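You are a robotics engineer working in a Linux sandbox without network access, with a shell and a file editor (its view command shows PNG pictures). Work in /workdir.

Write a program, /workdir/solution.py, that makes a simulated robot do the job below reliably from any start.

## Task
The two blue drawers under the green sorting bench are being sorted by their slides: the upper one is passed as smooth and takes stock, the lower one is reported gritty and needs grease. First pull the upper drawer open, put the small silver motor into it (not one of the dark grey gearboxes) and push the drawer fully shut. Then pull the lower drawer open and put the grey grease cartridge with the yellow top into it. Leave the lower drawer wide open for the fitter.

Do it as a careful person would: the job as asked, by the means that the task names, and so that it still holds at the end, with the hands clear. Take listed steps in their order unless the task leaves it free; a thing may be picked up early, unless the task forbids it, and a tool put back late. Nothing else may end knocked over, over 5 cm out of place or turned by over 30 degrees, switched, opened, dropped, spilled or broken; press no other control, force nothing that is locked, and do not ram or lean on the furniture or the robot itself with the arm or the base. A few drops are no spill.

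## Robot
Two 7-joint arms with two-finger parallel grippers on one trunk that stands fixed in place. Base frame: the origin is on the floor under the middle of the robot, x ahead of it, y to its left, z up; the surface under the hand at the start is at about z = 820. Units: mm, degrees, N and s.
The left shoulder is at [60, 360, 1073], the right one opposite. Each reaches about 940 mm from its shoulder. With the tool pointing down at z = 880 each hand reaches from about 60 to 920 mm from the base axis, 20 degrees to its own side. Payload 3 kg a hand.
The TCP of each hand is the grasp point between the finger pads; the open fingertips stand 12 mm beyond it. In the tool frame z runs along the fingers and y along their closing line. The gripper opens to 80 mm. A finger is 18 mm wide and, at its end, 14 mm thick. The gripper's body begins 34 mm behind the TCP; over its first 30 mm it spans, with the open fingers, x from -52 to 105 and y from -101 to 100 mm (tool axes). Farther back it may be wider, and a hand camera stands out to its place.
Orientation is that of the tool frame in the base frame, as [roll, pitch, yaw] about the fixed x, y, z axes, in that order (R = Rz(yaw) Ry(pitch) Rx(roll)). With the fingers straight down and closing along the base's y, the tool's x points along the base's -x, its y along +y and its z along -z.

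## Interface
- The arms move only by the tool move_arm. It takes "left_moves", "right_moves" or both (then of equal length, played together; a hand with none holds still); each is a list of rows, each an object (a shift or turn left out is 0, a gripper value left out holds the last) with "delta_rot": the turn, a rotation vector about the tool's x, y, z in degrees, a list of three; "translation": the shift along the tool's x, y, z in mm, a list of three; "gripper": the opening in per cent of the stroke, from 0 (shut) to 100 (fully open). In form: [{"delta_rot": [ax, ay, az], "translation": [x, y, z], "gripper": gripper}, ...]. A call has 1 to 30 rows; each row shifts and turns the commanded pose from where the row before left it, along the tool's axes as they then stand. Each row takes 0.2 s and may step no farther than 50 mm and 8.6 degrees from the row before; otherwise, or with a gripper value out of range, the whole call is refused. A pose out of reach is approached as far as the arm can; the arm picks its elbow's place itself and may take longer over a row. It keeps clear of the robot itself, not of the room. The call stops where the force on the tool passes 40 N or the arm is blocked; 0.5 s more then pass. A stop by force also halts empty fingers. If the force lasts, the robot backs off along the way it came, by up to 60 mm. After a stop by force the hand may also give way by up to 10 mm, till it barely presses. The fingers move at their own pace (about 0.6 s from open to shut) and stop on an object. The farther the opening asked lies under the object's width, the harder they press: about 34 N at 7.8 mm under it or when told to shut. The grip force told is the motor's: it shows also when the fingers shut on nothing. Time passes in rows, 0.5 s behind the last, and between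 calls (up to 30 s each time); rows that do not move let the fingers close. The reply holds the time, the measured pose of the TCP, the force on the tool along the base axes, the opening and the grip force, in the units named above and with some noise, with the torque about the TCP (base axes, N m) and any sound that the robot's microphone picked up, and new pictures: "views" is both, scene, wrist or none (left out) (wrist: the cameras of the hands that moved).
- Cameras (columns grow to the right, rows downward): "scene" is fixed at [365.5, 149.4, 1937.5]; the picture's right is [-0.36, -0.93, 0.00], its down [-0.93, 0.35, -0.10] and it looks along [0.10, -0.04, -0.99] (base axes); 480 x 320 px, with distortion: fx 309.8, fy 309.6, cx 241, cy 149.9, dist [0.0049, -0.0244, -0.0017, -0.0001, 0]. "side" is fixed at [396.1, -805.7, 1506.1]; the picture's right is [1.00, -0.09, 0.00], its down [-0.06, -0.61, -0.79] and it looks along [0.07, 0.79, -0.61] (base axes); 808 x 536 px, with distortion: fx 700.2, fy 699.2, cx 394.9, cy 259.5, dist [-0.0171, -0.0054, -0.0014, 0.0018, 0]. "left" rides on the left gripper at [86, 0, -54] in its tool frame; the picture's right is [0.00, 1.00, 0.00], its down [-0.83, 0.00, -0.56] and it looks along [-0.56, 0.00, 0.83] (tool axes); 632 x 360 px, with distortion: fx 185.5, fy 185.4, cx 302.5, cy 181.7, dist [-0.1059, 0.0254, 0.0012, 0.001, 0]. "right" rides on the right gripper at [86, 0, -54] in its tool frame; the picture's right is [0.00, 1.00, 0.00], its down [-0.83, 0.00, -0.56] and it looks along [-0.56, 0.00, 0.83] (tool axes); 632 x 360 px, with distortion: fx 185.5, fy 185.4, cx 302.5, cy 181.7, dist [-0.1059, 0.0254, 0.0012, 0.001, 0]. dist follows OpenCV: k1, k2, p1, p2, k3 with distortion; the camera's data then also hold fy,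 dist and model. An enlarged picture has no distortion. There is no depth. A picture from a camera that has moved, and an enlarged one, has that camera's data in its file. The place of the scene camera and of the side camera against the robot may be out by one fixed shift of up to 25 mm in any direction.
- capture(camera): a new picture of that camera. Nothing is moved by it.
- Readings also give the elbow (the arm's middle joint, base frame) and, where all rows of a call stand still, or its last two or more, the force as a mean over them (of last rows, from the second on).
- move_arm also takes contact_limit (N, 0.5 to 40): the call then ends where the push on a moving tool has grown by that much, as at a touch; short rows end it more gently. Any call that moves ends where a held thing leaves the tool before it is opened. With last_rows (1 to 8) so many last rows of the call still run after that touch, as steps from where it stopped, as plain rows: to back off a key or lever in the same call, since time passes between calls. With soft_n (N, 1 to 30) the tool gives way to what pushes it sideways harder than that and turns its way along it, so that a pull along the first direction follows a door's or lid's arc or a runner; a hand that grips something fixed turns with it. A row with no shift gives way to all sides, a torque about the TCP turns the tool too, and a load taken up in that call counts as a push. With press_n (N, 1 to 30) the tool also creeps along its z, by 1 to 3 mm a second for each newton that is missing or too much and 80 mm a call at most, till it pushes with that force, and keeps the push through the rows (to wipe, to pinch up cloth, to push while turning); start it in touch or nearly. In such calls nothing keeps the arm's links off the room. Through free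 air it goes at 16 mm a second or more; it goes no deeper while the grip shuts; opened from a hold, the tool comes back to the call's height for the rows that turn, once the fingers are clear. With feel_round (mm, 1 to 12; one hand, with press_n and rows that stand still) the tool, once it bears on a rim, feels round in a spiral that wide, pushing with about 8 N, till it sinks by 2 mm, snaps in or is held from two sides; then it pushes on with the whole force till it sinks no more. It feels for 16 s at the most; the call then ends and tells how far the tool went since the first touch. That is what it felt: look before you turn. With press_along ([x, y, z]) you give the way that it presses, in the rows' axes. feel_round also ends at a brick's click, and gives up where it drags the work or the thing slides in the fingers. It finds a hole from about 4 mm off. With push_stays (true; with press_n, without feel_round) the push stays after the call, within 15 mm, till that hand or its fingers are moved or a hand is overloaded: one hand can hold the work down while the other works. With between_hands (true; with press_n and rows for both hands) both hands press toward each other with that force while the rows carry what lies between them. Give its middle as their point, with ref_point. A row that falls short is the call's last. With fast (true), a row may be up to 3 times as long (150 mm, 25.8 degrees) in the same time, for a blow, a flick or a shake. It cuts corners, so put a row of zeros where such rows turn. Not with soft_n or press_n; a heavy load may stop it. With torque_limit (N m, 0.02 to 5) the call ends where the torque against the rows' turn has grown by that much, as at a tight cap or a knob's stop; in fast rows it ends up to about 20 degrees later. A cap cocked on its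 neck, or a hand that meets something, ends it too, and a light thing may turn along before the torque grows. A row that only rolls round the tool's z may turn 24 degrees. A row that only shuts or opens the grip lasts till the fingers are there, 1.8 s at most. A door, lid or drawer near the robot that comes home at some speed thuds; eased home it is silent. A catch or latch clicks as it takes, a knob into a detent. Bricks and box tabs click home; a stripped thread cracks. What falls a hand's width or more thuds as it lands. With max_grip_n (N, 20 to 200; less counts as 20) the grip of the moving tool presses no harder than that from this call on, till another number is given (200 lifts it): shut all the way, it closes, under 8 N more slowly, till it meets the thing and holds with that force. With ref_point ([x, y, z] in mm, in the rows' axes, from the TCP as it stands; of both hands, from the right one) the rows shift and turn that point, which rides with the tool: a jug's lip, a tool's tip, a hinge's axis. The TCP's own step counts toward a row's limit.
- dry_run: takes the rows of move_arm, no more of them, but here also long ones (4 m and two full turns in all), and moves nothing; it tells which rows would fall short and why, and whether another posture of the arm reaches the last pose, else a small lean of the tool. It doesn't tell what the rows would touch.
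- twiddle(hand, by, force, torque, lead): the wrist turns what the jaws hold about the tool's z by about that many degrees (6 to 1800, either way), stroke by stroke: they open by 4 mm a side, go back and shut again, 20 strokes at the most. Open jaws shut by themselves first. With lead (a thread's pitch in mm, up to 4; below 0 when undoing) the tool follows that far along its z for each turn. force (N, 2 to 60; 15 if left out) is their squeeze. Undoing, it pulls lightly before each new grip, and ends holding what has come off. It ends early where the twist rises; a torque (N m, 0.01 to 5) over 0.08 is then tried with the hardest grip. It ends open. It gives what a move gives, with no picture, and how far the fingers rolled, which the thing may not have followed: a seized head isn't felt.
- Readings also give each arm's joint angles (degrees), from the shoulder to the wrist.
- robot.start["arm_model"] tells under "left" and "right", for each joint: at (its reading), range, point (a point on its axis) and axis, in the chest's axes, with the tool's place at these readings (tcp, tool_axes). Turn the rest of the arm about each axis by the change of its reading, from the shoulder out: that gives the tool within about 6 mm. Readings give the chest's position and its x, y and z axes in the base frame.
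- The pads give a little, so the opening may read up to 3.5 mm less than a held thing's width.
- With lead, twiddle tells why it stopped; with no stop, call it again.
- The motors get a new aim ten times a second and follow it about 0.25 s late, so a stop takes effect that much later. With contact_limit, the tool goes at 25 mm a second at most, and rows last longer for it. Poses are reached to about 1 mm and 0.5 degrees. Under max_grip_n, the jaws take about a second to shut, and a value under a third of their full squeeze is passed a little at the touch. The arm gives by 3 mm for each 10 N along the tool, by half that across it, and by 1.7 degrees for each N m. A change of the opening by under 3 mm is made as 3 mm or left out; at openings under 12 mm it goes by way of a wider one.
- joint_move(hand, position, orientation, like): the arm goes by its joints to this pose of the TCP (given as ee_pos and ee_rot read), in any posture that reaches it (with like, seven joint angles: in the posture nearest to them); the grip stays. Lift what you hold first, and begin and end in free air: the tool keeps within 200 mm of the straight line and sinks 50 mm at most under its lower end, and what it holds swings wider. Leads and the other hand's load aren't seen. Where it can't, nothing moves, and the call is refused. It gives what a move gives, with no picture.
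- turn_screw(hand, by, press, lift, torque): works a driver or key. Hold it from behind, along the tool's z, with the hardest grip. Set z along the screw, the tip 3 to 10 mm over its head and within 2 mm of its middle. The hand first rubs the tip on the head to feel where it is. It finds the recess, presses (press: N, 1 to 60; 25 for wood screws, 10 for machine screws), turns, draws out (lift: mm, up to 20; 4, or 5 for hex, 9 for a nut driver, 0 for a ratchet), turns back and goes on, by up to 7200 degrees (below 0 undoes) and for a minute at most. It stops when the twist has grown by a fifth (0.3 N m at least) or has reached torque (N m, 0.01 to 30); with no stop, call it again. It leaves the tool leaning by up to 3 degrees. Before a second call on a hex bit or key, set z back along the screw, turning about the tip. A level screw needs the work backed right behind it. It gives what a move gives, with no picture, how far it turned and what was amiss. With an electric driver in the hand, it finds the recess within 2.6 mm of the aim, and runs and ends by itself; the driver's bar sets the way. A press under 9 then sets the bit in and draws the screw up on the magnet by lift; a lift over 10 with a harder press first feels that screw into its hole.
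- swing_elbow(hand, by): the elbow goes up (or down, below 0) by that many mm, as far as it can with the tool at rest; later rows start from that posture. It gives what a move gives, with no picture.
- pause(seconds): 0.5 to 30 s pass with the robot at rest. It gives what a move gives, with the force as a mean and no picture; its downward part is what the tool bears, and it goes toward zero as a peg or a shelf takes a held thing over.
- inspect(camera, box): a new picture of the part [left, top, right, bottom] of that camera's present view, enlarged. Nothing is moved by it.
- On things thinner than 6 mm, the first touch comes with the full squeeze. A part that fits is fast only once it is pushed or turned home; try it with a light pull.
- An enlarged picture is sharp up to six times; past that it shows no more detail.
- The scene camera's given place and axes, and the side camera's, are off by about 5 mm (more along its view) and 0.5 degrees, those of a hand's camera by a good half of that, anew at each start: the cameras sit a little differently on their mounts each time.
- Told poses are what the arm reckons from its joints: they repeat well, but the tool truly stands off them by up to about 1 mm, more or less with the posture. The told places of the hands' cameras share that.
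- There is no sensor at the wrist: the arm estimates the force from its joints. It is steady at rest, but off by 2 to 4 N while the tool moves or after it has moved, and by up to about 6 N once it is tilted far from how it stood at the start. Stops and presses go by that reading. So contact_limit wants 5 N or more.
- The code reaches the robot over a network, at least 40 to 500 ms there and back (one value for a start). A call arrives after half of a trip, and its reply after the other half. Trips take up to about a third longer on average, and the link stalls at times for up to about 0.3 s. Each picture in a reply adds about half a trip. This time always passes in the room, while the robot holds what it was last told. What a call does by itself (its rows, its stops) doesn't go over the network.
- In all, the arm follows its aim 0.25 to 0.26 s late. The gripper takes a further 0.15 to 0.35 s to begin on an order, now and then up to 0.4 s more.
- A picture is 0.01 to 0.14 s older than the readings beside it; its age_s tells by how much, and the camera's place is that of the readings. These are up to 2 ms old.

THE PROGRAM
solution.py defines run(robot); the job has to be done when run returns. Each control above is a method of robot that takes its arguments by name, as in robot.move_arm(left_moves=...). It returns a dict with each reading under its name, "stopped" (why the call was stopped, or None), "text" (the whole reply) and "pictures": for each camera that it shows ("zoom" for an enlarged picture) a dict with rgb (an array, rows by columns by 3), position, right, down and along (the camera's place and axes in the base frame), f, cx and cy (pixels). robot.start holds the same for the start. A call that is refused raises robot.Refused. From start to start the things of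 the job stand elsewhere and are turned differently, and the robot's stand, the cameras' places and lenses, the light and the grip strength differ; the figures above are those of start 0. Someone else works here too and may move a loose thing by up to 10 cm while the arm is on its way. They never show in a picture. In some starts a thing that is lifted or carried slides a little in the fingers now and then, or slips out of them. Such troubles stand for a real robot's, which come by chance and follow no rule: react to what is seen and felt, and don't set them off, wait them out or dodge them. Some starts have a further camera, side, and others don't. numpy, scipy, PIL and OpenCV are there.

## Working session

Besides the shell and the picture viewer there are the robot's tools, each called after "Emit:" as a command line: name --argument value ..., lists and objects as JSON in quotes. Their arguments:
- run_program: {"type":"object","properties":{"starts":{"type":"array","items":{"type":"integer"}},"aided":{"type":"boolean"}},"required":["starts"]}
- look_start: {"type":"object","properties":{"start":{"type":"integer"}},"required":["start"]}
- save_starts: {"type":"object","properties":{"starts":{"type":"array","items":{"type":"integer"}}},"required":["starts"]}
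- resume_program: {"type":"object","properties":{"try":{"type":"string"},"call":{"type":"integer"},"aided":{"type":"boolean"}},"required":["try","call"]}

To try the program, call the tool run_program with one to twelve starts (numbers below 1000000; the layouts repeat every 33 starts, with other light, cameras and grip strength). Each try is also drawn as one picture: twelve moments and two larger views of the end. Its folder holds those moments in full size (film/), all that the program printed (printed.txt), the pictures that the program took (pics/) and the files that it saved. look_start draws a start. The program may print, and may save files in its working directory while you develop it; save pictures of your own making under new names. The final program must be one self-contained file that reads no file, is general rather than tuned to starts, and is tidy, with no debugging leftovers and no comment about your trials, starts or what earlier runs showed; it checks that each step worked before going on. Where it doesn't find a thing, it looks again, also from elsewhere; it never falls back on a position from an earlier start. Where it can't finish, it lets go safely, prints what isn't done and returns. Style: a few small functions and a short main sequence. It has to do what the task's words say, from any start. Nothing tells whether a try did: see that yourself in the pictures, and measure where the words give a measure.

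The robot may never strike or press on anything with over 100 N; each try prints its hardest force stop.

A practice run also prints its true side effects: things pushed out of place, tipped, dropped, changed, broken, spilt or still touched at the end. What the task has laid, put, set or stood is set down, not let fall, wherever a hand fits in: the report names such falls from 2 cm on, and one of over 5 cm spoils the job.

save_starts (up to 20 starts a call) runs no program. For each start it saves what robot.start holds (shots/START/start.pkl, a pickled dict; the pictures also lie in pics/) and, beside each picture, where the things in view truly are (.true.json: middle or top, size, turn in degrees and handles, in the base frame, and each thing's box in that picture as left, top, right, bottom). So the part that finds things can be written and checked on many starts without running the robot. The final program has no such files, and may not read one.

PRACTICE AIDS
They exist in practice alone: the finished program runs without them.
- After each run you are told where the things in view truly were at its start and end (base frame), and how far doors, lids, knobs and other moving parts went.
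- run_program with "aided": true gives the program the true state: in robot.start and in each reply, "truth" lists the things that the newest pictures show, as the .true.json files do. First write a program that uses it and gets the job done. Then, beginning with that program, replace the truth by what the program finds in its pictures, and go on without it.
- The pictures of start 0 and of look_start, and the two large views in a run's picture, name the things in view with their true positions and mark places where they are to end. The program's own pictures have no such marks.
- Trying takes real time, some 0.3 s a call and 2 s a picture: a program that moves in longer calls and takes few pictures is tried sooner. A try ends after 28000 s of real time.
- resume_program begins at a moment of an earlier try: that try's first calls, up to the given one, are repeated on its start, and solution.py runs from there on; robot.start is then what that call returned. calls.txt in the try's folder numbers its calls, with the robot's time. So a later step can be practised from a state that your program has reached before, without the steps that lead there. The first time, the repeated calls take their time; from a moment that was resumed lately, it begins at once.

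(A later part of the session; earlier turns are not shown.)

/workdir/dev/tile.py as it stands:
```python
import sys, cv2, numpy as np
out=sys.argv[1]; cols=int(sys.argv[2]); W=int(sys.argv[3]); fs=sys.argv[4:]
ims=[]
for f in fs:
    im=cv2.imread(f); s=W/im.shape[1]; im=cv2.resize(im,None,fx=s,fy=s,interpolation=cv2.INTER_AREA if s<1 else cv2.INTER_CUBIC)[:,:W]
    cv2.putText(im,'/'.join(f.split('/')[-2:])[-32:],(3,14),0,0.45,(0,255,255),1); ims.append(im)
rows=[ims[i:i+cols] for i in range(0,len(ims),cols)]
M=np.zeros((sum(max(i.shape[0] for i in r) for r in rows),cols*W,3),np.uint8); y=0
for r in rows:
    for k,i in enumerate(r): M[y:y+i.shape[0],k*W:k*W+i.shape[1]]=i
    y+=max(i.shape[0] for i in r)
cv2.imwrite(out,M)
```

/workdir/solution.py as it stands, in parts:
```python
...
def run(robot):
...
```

View /workdir/dev/t.png

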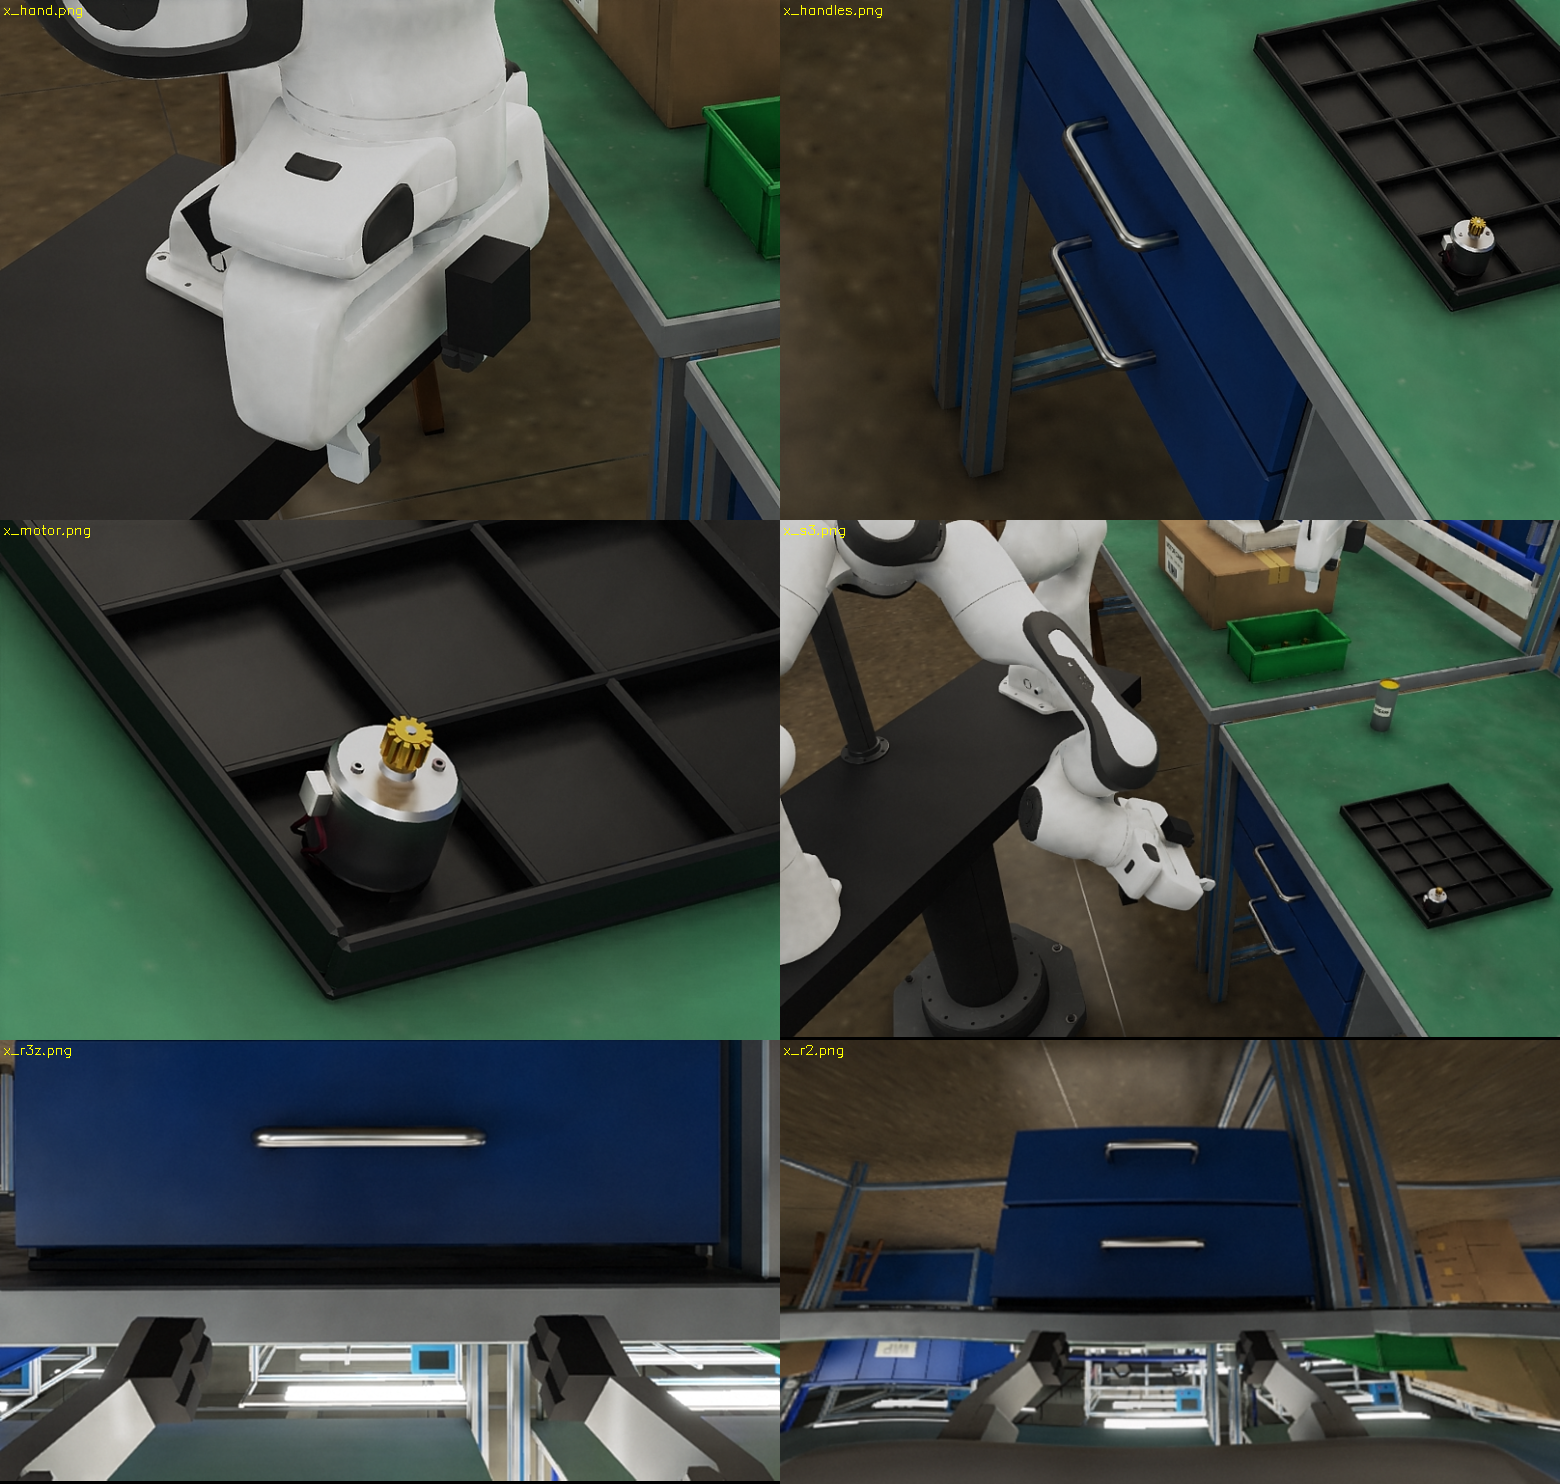

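```bash
cd /workdir; cat > dev/geo.py <<'E'
import numpy as np, cv2, pickle
def K(p): return np.array([[p['f'],0,p['cx']],[0,p.get('fy',p['f']),p['cy']],[0,0,1.]])
def axes(p): return np.array([p['right'],p['down'],p['along']],float)
def rays(p,px):
    px=np.array(px,float).reshape(-1,1,2)
    n=cv2.undistortPointsIter(px,K(p),np.array(p.get('dist',np.zeros(5)),float),None,None,(3,50,1e-9)).reshape(-1,2)
    return np.c_[n,np.ones(len(n))]@axes(p)
def proj(p,X):
    c=(np.array(X,float).reshape(-1,3)-p['position'])@axes(p).T
    return cv2.projectPoints(c,np.zeros(3),np.zeros(3),K(p),np.array(p.get('dist',np.zeros(5)),float))[0].reshape(-1,2)
def hit(p,px,n,d):
    r=rays(p,px); n=np.array(n,float); t=(d-n@p['position'])/(r@n); return p['position']+r*t[:,None]
def tri(obs):
    A=np.zeros((3,3));b=np.zeros(3)
    for p,px in obs:
        r=rays(p,px)[0]; r/=np.linalg.norm(r); M=np.eye(3)-np.outer(r,r); A+=M; b+=M@p['position']
    X=np.linalg.solve(A,b); return X,[(proj(p,X)[0]-px).round(1) for p,px in obs]
def ortho(p,o,ex,ey,w,h,s):
    g=np.stack(np.meshgrid(np.arange(w),np.arange(h)),-1).reshape(-1,2)/s
    X=np.array(o,float)+g[:,:1]*np.array(ex)+g[:,1:]*np.array(ey)
    m=proj(p,X).reshape(h,w,2).astype(np.float32)
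    return cv2.remap(p['rgb'][:,:,::-1],m[...,0],m[...,1],cv2.INTER_LINEAR)
E
cat > dev/g1.py <<'E'
import sys; sys.path.insert(0,'dev')
from geo import *
S=pickle.load(open('runs/003_start1/x_shots.pkl','rb'))
ax=np.array([1,1,0])/2**.5; lat=np.array([-1,1,0])/2**.5; H=np.array([622,99,0.])
F=lambda X:np.c_[(np.atleast_2d(X)-H)@ax,(np.atleast_2d(X)-H)@lat,np.atleast_2d(X)[:,2]].round(1)
k=780/632
p=S['r3z']; print(p['rgb'].shape,p['position'])
print('handle ends',F(hit(p,np.array([[252,97],[487,98],[370,88],[370,107]])/k,ax,H@ax)))
for v in (25,30,35,40):
    print(v,'front top corners',F(hit(p,np.array([[16,205],[721,205]])/k,ax,H@ax+v)).tolist(), 'r2',F(hit(S['r2'],np.array([[992,1297],[1315,1297],[1003,1205],[1300,1205],[1017,1131],[1290,1131]])/k-np.array([780,1040])/k,ax,H@ax+v)).tolist())
for v in (10,15,20,25,30):
    print(v,'bench edge',F(hit(p,np.array([[370,249],[370,303]])/k,ax,H@ax+v)).tolist())
q=S['handles']; k2=780/808
print('side: handle corner, post foot, front top right, bench edge')
print(F(hit(q,(np.array([[1128,243],[1176,240],[1068,133],[1106,123]])-[780,0])/k2,[0,0,1],704)).tolist())
print(F(hit(q,(np.array([[1300,345],[1288,355]])-[780,0])/k2,[0,0,1],820)).tolist())
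# plate in the scene and side pictures
import json
for s in (0,1,9):
    d=pickle.load(open(f'shots/{s}/start.pkl','rb'))
    im=ortho(d['pictures']['side' if s else 'scene'],[300,600,740],[0,-1,0],[-1,0,0],600,300,0.5)
    for x in range(-200,301,100): cv2.line(im,(0,(300-x)//2),(8,(300-x)//2),(0,255,255))
    for x in range(-200,301,100):
        for y in range(-600,601,100): cv2.circle(im,((600-y)//2,(300-x)//2),1,(0,255,255) if x and y else (0,0,255),-1)
    cv2.imwrite(f'dev/o{s}.png',(255*(im/255.)**.6).astype(np.uint8))
E
python3 dev/g1.py; python3 dev/tile.py dev/t.png 2 800 dev/o0.png dev/o1.png dev/o9.png runs/003_start1/x_r4.png
```

```text
(357, 632, 3) [466.1 -56.7 732.1]
handle ends [[ 0.000e+00 -6.200e+01  7.066e+02]
 [ 0.000e+00  5.990e+01  7.074e+02]
 [ 0.000e+00 -7.000e-01  7.021e+02]
 [ 0.000e+00 -7.000e-01  7.119e+02]]
25 front top corners [[25.0, -206.1, 766.1], [25.0, 202.0, 766.6]] r2 [[25.0, -203.4, 769.0], [25.0, 201.3, 769.1], [25.0, -206.2, 644.3], [25.0, 198.4, 645.4], [25.0, -206.1, 522.0], [25.0, 204.1, 523.7]]
30 front top corners [[30.0, -210.3, 766.8], [30.0, 206.1, 767.3]] r2 [[30.0, -207.1, 768.7], [30.0, 205.0, 768.9], [30.0, -209.9, 641.8], [30.0, 202.0, 642.9], [30.0, -209.8, 517.2], [30.0, 207.8, 519.0]]
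35 front top corners [[35.0, -214.5, 767.4], [35.0, 210.2, 768.0]] r2 [[35.0, -210.8, 768.5], [35.0, 208.7, 768.7], [35.0, -213.7, 639.3], [35.0, 205.6, 640.4], [35.0, -213.6, 512.5], [35.0, 211.6, 514.3]]
40 front top corners [[40.0, -218.7, 768.1], [40.0, 214.3, 768.7]] r2 [[40.0, -214.5, 768.2], [40.0, 212.3, 768.4], [40.0, -217.4, 636.8], [40.0, 209.2, 638.0], [40.0, -217.3, 507.8], [40.0, 215.3, 509.6]]
10 bench edge [[10.0, -0.9, 788.2], [10.0, -1.0, 817.6]]
15 bench edge [[15.0, -0.9, 789.4], [15.0, -1.0, 819.5]]
20 bench edge [[20.0, -1.0, 790.6], [20.0, -1.0, 821.4]]
25 bench edge [[25.0, -1.0, 791.8], [25.0, -1.0, 823.2]]
30 bench edge [[30.0, -1.0, 793.1], [30.0, -1.1, 825.1]]
side: handle corner, post foot, front top right, bench edge
[[-12.7, -64.2, 704.0], [20.9, -71.4, 704.0], [-10.5, 49.5, 704.0], [21.5, 51.2, 704.0]]
[[-5.6, -252.7, 820.0], [-15.5, -257.0, 820.0]]
```

View /workdir/dev/t.png

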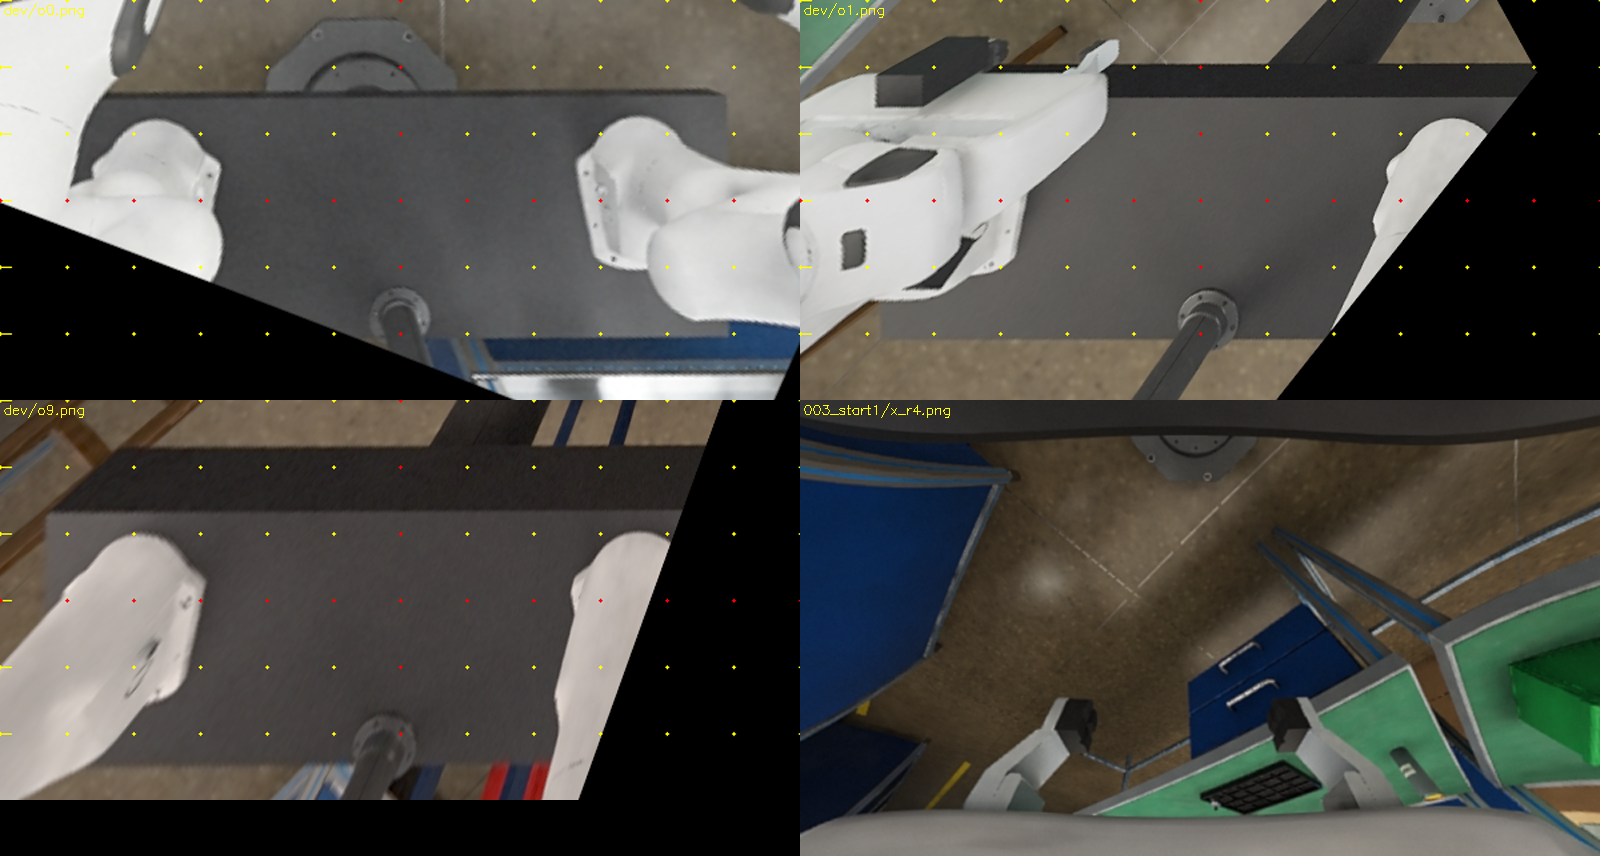

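```bash
cd /workdir; cat > dev/g2.py <<'E'
import sys; sys.path.insert(0,'dev')
from geo import *
import json
def frame(s):
    t=json.load(open(f'shots/{s}/pics/000_scene.true.json'))['things']
    d=[x for x in t if 'upper' in x['name']][0]
    ax=-np.array(d['axis']); ax/=np.linalg.norm(ax); lat=np.array([-ax[1],ax[0],0]); H=np.array(d['handles'][0])*[1,1,0]
    return H,ax,lat
BOX=eval(open('dev/boxes.txt').read())
def draw(s,cam):
    d=pickle.load(open(f'shots/{s}/start.pkl','rb')); p=d['pictures'][cam]; H,ax,lat=frame(s)
    im=(255*(p['rgb'][:,:,::-1]/255.)**.7).astype(np.uint8)
    for lo,hi in BOX:
        C=np.array([[ (lo,hi)[i>>k&1][k] for k in range(3)] for i in range(8)],float)
        W=H+C[:,:1]*ax+C[:,1:2]*lat+C[:,2:]*[0,0,1]
        for i in range(8):
            for k in range(3):
                j=i|1<<k
                if j!=i:
                    X=np.linspace(W[i],W[j],60); c=(X-p['position'])@axes(p).T
                    ok=(c[:,2]>50)&(np.hypot(c[:,0],c[:,1])<2.2*c[:,2])
                    if ok.sum()>1: cv2.polylines(im,[proj(p,X[ok]).astype(np.int32)],False,(0,255,255),1)
    cv2.imwrite(f'dev/b_{s}{cam}.png',im); return f'dev/b_{s}{cam}.png'
if __name__=='__main__':
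    import subprocess
    fs=[draw(int(a.split(':')[0]),a.split(':')[1]) for a in sys.argv[1:]]
    subprocess.run(['python3','dev/tile.py','dev/t.png','2','800']+fs)
E
echo "[((15,-1500,790),(750,300,820)),((35,-212,504),(500,212,766)),((-1600,-1200,0),(-940,-130,1000))]" > dev/boxes.txt
python3 dev/g2.py 7:side 8:side 30:side 4:side 9:right 17:left
```

```text
(no output)
```

View /workdir/dev/t.png

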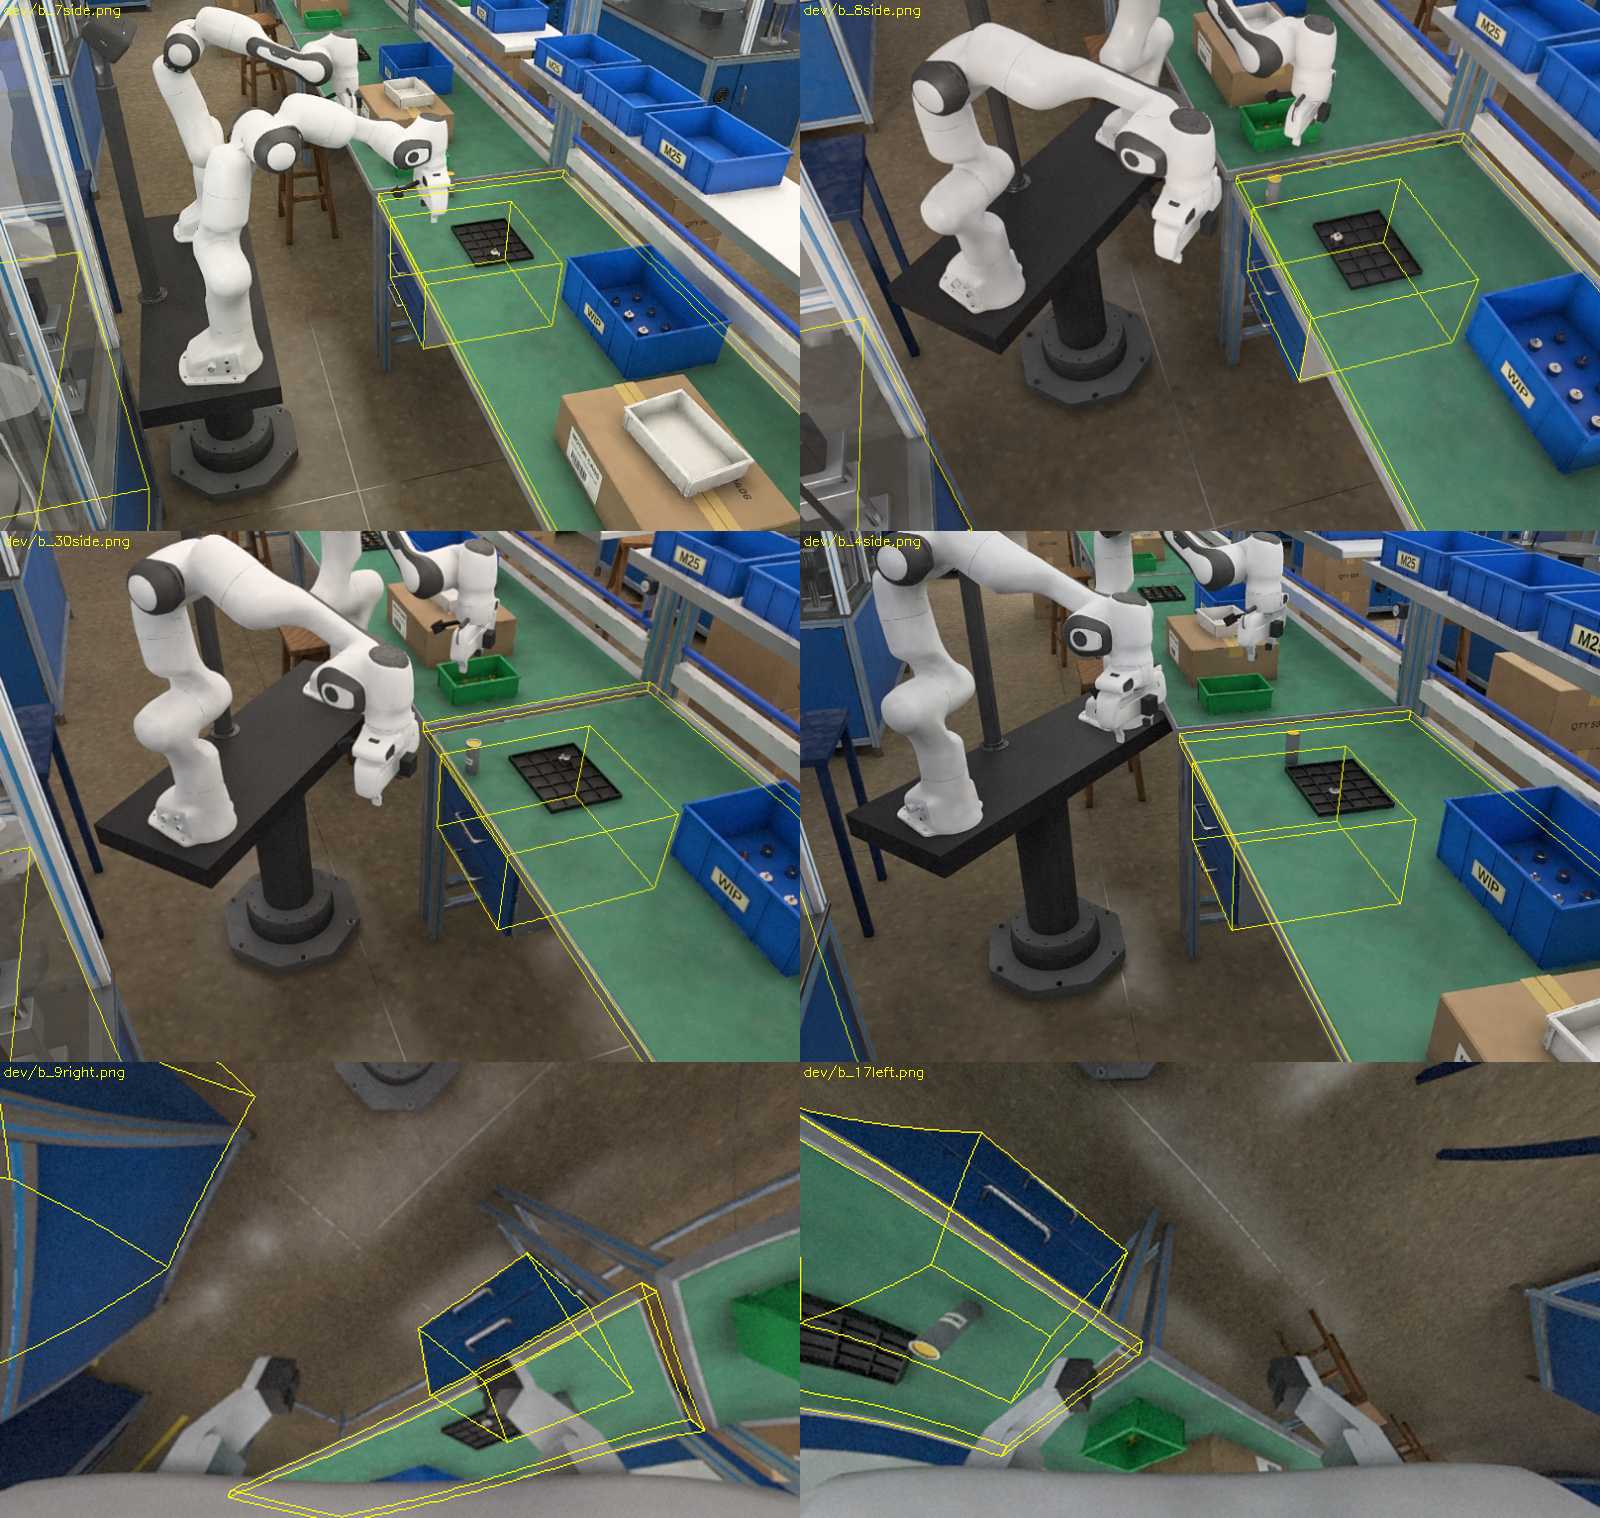

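```bash
cd /workdir; echo "[((350,-860,820),(720,-370,1000)),((100,-1500,820),(480,-950,1080)),((110,370,820),(330,530,895)),((80,620,820),(480,1100,1080)),((580,-1500,1130),(950,1500,1400)),((-1600,-1200,0),(-930,-180,1800)),((-1500,-100,0),(-1000,700,800))]" > dev/boxes.txt
python3 dev/g2.py 7:side 8:side 9:side 4:side 9:right 17:side
```

```text
(no output)
```

View /workdir/dev/t.png

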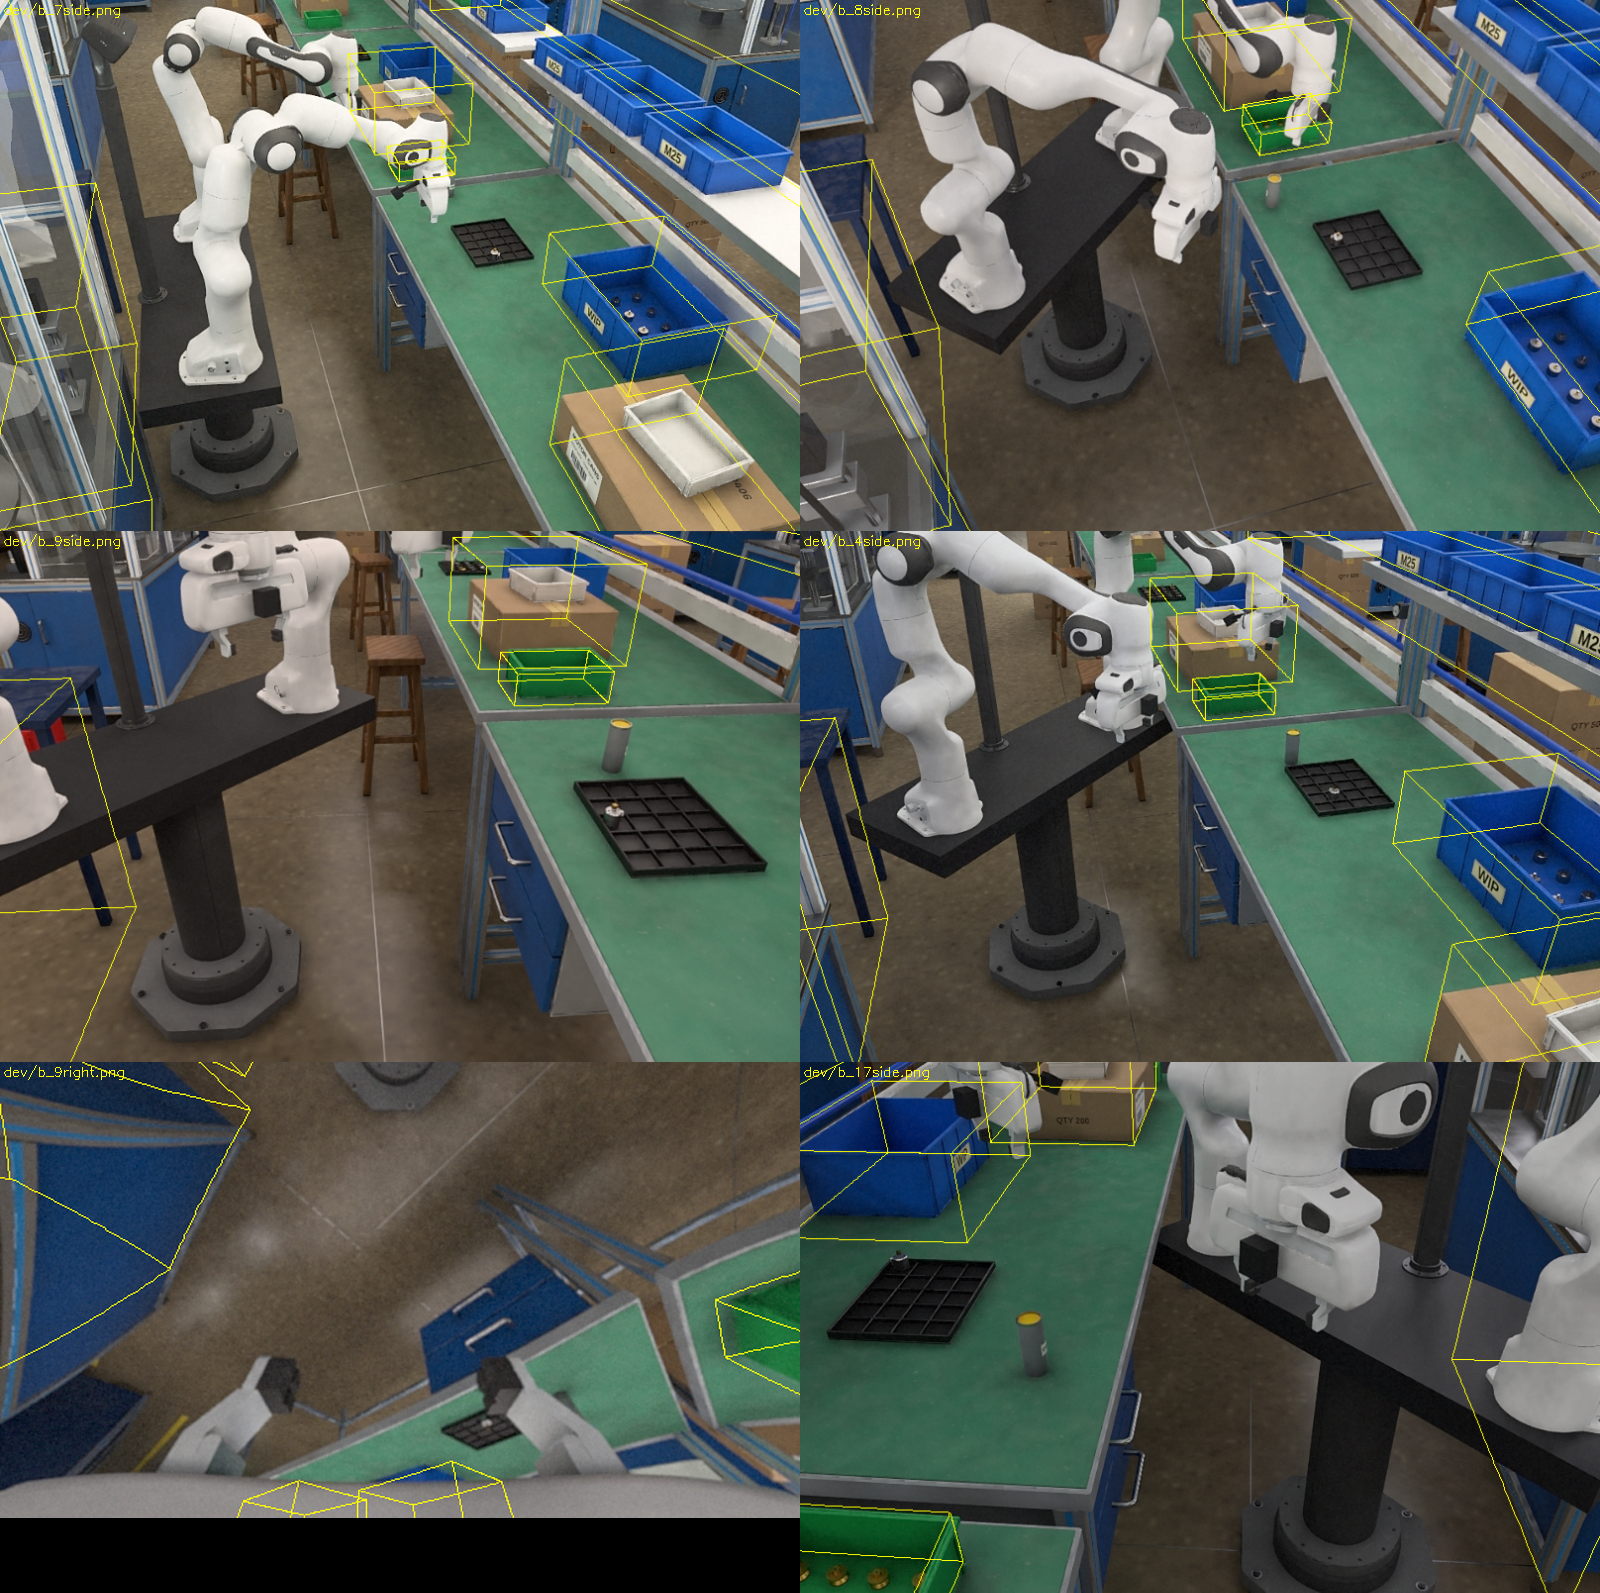

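```bash
mkdir -p /workdir/src; cd /workdir; cat > src/10_kin.py <<'E'
# ---------------------------------------------------------------- the arms

HANDS = ("left", "right")
UP = np.array([0.0, 0.0, 1.0])
SHOULDER = {"left": np.array([60.0, 360.0, 1073.0]), "right": np.array([60.0, -360.0, 1073.0])}
LINKS = [(0, 0, 0), (0, 0, -90), (0, 316, 90), (82.5, 0, 90), (-82.5, 384, -90), (0, 0, 90), (88, 0, 90)]
TOOL = np.array([[-1.0, 0, 0, 0], [0, -1, 0, 0], [0, 0, 1, 207], [0, 0, 0, 1]])
# Joint angles here (q) are SIGN * reading + ZERO, in degrees.
SIGN = {"left": np.array([-1, 1, -1, -1, -1, -1, -1]), "right": np.array([1, 1, 1, -1, 1, -1, 1])}
ZERO = np.array([0, 0, 0, 0, 0, 180, 0])
RANGE = np.array([[-164, 164], [-99, 99], [-164, 164], [6, 174], [-164, 164], [-33, 179], [-209, 119]])

# The arm as balls: link (7 is the tool), centre in that link's frame, radius.
BALLS = np.array(
    [(0, 0, y, z, 64) for y, z in ((-75, 0), (-25, 0), (-25, -70), (0, -130), (0, -190), (0, -255))]
    + [(1, 0, y, z, 63) for y, z in ((0, 25), (0, 75), (-65, 35), (-120, 5), (-170, 0))]
    + [(2, x, y, z, 59) for x, y, z in ((0, 0, -95), (15, 8, -55), (50, 30, -25), (82, 20, 0), (82, 60, 0))]
    + [(3, x, y, z, 59) for x, y, z in ((0, 0, 20), (0, 0, 60), (-40, 35, 30), (-75, 65, 5), (-82, 105, 0))]
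    + [(4, 0, y, z, r) for y, z, r in ((0, -230, 59), (25, -190, 54), (55, -155, 44), (76, -120, 38),
                                       (86, -85, 38), (88, -48, 42), (84, 0, 53), (45, 0, 54))]
    + [(5, x, y, z, r) for x, y, z, r in ((0, 0, 5, 53), (45, 12, 5, 53), (88, 42, 0, 50), (88, 5, 0, 48),
                                          (88, -32, 0, 48))]
    + [(7, 0, 0, -135, 48)] + [(7, -x, -y, -123, 30) for x, y in ((62, 14), (62, -14), (14, 62), (-14, 62))]
    + [(7, 0, y, -94, 34) for y in range(-72, 73, 24)] + [(7, 0, y, -59, 25) for y in range(-80, 81, 20)]
    + [(7, x, y, -44, 10) for x in (-10, 10) for y in (-91, -60, -30, 0, 30, 60, 91)]
    + [(7, -40, y, z, 14) for y in (-9, 9) for z in (-52, -74, -96)]
    + [(7, x, y, z, 16) for y in (-9, 9) for x, z in ((91, -54), (76, -66), (96, -70), (50, -82))],
    float)
LINK, RADIUS = BALLS[:, 0].astype(int), BALLS[:, 4]
FOLDS = np.nonzero((LINK[:, None] - LINK >= 4) | ((LINK[:, None] == 7) & (LINK == 4) & (BALLS[:, 3] < -100)))


def unit(v):
    return v / np.linalg.norm(v, axis=-1, keepdims=True)


def turn(axis, degrees):
    return Rotation.from_rotvec(np.radians(degrees) * np.asarray(axis, float)).as_matrix()


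def link_step(i, degrees):
    """The frame of link i in the frame of the link before it, for an array of joint angles."""
    a, d, twist = LINKS[i]
    ct, st = np.cos(np.radians(twist)), np.sin(np.radians(twist))
    c, s = np.cos(np.radians(degrees)), np.sin(np.radians(degrees))
    step = np.zeros(np.shape(degrees) + (4, 4))
    step[..., :3, 0] = np.stack([c, s * ct, s * st], -1)
    step[..., :3, 1] = np.stack([-s, c * ct, c * st], -1)
    step[..., 2] = 0, -st, ct, 0
    step[..., 3] = a, -d * st, d * ct, 1
    return step


def link_frames(hand, q):
    """The frames of the seven links and the tool, for each posture in q."""
    q = np.atleast_2d(q)
    frames = [link_step(0, q[:, 0])]
    frames[0][:, :3, 3] += SHOULDER[hand]
    for i in range(1, 7):
        frames.append(frames[-1] @ link_step(i, q[:, i]))
    return np.stack(frames + [frames[-1] @ TOOL], 1)


def balls(frames):
    return (frames[:, LINK, :3, :3] @ BALLS[:, 1:4, None])[..., 0] + frames[:, LINK, :3, 3]


def joint_room(hand, q):
    """Degrees left to the nearest joint end."""
    reading = (q - ZERO) * SIGN[hand]
    return np.minimum(reading - RANGE[:, 0], RANGE[:, 1] - reading).min(-1)


def postures(hand, pos, rot, step=4.0):
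    """Postures that put the tool at this pose, sampled over the last joint's angle."""
    q7 = SIGN[hand][6] * np.tile(np.arange(*RANGE[6], step), 2)
    flange = rot @ TOOL[:3, :3]
    rot6 = flange @ link_step(6, q7)[:, :3, :3].transpose(0, 2, 1)
    wrist = pos - TOOL[2, 3] * rot[:, 2] - LINKS[6][0] * rot6[:, :, 0]
    back = np.einsum("nji,nj->ni", rot6, SHOULDER[hand] - wrist)
    upper, fore, crank = LINKS[2][1], LINKS[4][1], LINKS[3][0]
    l1, l2 = np.hypot(upper, crank), np.hypot(fore, crank)
    with np.errstate(invalid="ignore"):
        bend = np.arccos(((back ** 2).sum(1) - l1 ** 2 - l2 ** 2) / (2 * l1 * l2))
        q4 = -bend - np.arctan(crank / upper) - np.arctan(crank / fore)
        across = crank - crank * np.cos(q4) - upper * np.sin(q4)
        along = crank * np.sin(q4) - upper * np.cos(q4) - fore
        branch = np.repeat([1, -1], len(q7) // 2)
        q6 = np.arctan2(back[:, 0], back[:, 1]) + branch * np.arccos(along / np.hypot(back[:, 0], back[:, 1]))
    q5 = np.arctan2(back[:, 2] / across, (back[:, 0] * np.cos(q6) - back[:, 1] * np.sin(q6)) / across)
    q4, q5, q6 = np.degrees(q4), np.degrees(q5), np.degrees(q6) % 360
    rot3 = rot6 @ (link_step(3, q4) @ link_step(4, q5) @ link_step(5, q6))[:, :3, :3].transpose(0, 2, 1)
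    found = []
    for s in (1, -1):
        q123 = np.degrees([np.arctan2(s * rot3[:, 1, 2], s * rot3[:, 0, 2]),
                           s * np.arccos(np.clip(rot3[:, 2, 2], -1, 1)),
                           np.arctan2(s * rot3[:, 2, 1], -s * rot3[:, 2, 0])])
        found.append(np.column_stack([*q123, q4, q5, q6, q7]))
    q = np.vstack(found)
    return q[joint_room(hand, q) > 0]


def follow(hand, q, pos, rot):
    """Bring the postures q to a pose nearby with the least joint motion; also tells which got there."""
    for i in range(4):
        frames = link_frames(hand, q)
        tool = frames[:, 7]
        spin = np.cross(tool[:, :3, :3], np.broadcast_to(rot, (len(q), 3, 3)), axis=1).sum(2) / 2
        error = np.hstack([(pos - tool[:, :3, 3]) / 300, spin])
        if i == 3:
            return q, np.abs(error).max(1) < 0.002
        axes = frames[:, :7, :3, 2]
        jac = np.concatenate([np.cross(axes, tool[:, None, :3, 3] - frames[:, :7, :3, 3]) / 300, axes], 2)
        push = np.linalg.solve(jac.transpose(0, 2, 1) @ jac + 1e-4 * np.eye(6), error[..., None])
        q = q + np.degrees(jac @ push)[..., 0]


def tool_axes(heading, tilt, roll=0):
    """Fingers tilted from straight down toward a heading; at roll 0 the camera is on the near side."""
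    return turn(UP, heading) @ turn((0, 1, 0), -tilt) @ np.diag([-1.0, 1, -1]) @ turn(UP, roll)


def between(a, b, step=20.0, degrees=4.0):
    """Poses along the straight way from pose a to pose b, without a itself."""
    spin = Rotation.from_matrix(a[1].T @ b[1]).as_rotvec(degrees=True)
    n = int(np.ceil(max(np.linalg.norm(b[0] - a[0]) / step, np.linalg.norm(spin) / degrees, 1)))
    return [(a[0] + (b[0] - a[0]) * t, a[1] @ turn(spin, t)) for t in np.arange(1, n + 1) / n]

E
cat > src/00_head.py <<'E'
import itertools

import cv2
import numpy as np
from scipy.optimize import least_squares
from scipy.spatial.transform import Rotation

E
cat > dev/k1.py <<'E'
import sys,time; sys.path.insert(0,'dev')
exec(open('src/00_head.py').read()+open('src/10_kin.py').read())
from geo import *
np.set_printoptions(suppress=True,linewidth=200,precision=1)
rng=np.random.default_rng(0)
for h in HANDS:
    for _ in range(3):
        r=rng.uniform(RANGE[:,0],RANGE[:,1]); q=SIGN[h]*r+ZERO; T=link_frames(h,q)[0,7]
        t=time.time(); Q=postures(h,T[:3,3],T[:3,:3],2); t=time.time()-t
        print(len(Q), np.abs(link_frames(h,Q)[:,7]-T).max() if len(Q) else None, np.abs(Q-q).max(1).min() if len(Q) else q,t)
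d=pickle.load(open('shots/1/start.pkl','rb'))
h='right'; rd=lambda q:((q-ZERO)*SIGN[h])
ax=np.array([1,1,0])/2**.5; H=np.array([622,99,704.])
def sim(r0,goal):
    q=(SIGN[h]*np.array(r0)+ZERO)[None]; T=link_frames(h,q)[0,7]
    for p,R in between((T[:3,3],T[:3,:3]),goal,5,1): q,ok=follow(h,q,p,R)
    print(rd(q[0]),ok)
sim(d['right_joint angles'],(H-260*ax+[0,0,200],tool_axes(45,20))); print('real [30.8, 0.9, 8.8, 155.0, 23.9, 4.4, -29.1]')
sim([30.8, 0.9, 8.8, 155.0, 23.9, 4.4, -29.1],(H-150*ax+[0,0,100],tool_axes(45,45))); print('real [98.6, 50.0, -54.9, 127.6, 143.3, 34.8, -112.8]')
sim([92.8, 44.8, -49.7, 126.5, 144.9, 31.2, -120.2],(np.array([300,-50,1000.]),tool_axes(0,0))); print('real [163.6, 51.8, -114.7, 149.0, 50.2, 68.7, 13.5]')
def overlay(p,qs,shift=np.zeros(3)):
    im=p['rgb'][:,:,::-1].copy(); M=np.zeros(im.shape[:2],np.uint8)
    for h,q in qs.items():
        B=balls(link_frames(h,q))[0]+shift
        for (x,y),r,dep in zip(proj(p,B),RADIUS,(B-p['position'])@p['along']):
            if abs(x)<3000 and abs(y)<3000: cv2.circle(M,(int(x),int(y)),int(r*p['f']/dep),255,-1)
    cv2.drawContours(im,cv2.findContours(M,cv2.RETR_LIST,cv2.CHAIN_APPROX_NONE)[0],-1,(0,0,255),1); return im
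fs=[]
for s,c in ((4,'side'),(9,'side'),(6,'scene')):
    d=pickle.load(open(f'shots/{s}/start.pkl','rb'))
    cv2.imwrite(f'dev/ov{s}.png',overlay(d['pictures'][c],{h:SIGN[h]*np.array(d[h+'_joint angles'])+ZERO for h in HANDS}))
S=pickle.load(open('runs/003_start1/x_shots.pkl','rb'))
cv2.imwrite('dev/ov1.png',overlay(S['s3'],{'right':SIGN['right']*np.array([92.4, 54.0, -49.4, 124.8, 163.6, 43.3, -129.4])+ZERO}))
E
python3 dev/k1.py; python3 dev/tile.py dev/t.png 2 800 dev/ov4.png dev/ov9.png dev/ov6.png dev/ov1.png
```

```text
103 6.821210263296962e-13 36.77942001133775 0.0007336139678955078
53 6.821210263296962e-13 4.2801813491295775 0.0004956722259521484
20 4.547473508864641e-13 2.4374067788422025 0.0004837512969970703
141 4.547473508864641e-13 0.28600888139652625 0.0004429817199707031
93 6.821210263296962e-13 1.6650848222215089 0.0004715919494628906
112 5.684341886080801e-13 12.392104008002676 0.0004215240478515625
[ 31.    0.7   8.3 155.   22.7   4.8 -28. ] [ True]
real [30.8, 0.9, 8.8, 155.0, 23.9, 4.4, -29.1]
[-12.4  59.4  55.4 134.7  26.6 -46.  -65.1] [ True]
real [98.6, 50.0, -54.9, 127.6, 143.3, 34.8, -112.8]
[ 170.7   42.1 -119.7  149.9   41.4   61.7   20.4] [ True]
real [163.6, 51.8, -114.7, 149.0, 50.2, 68.7, 13.5]
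```

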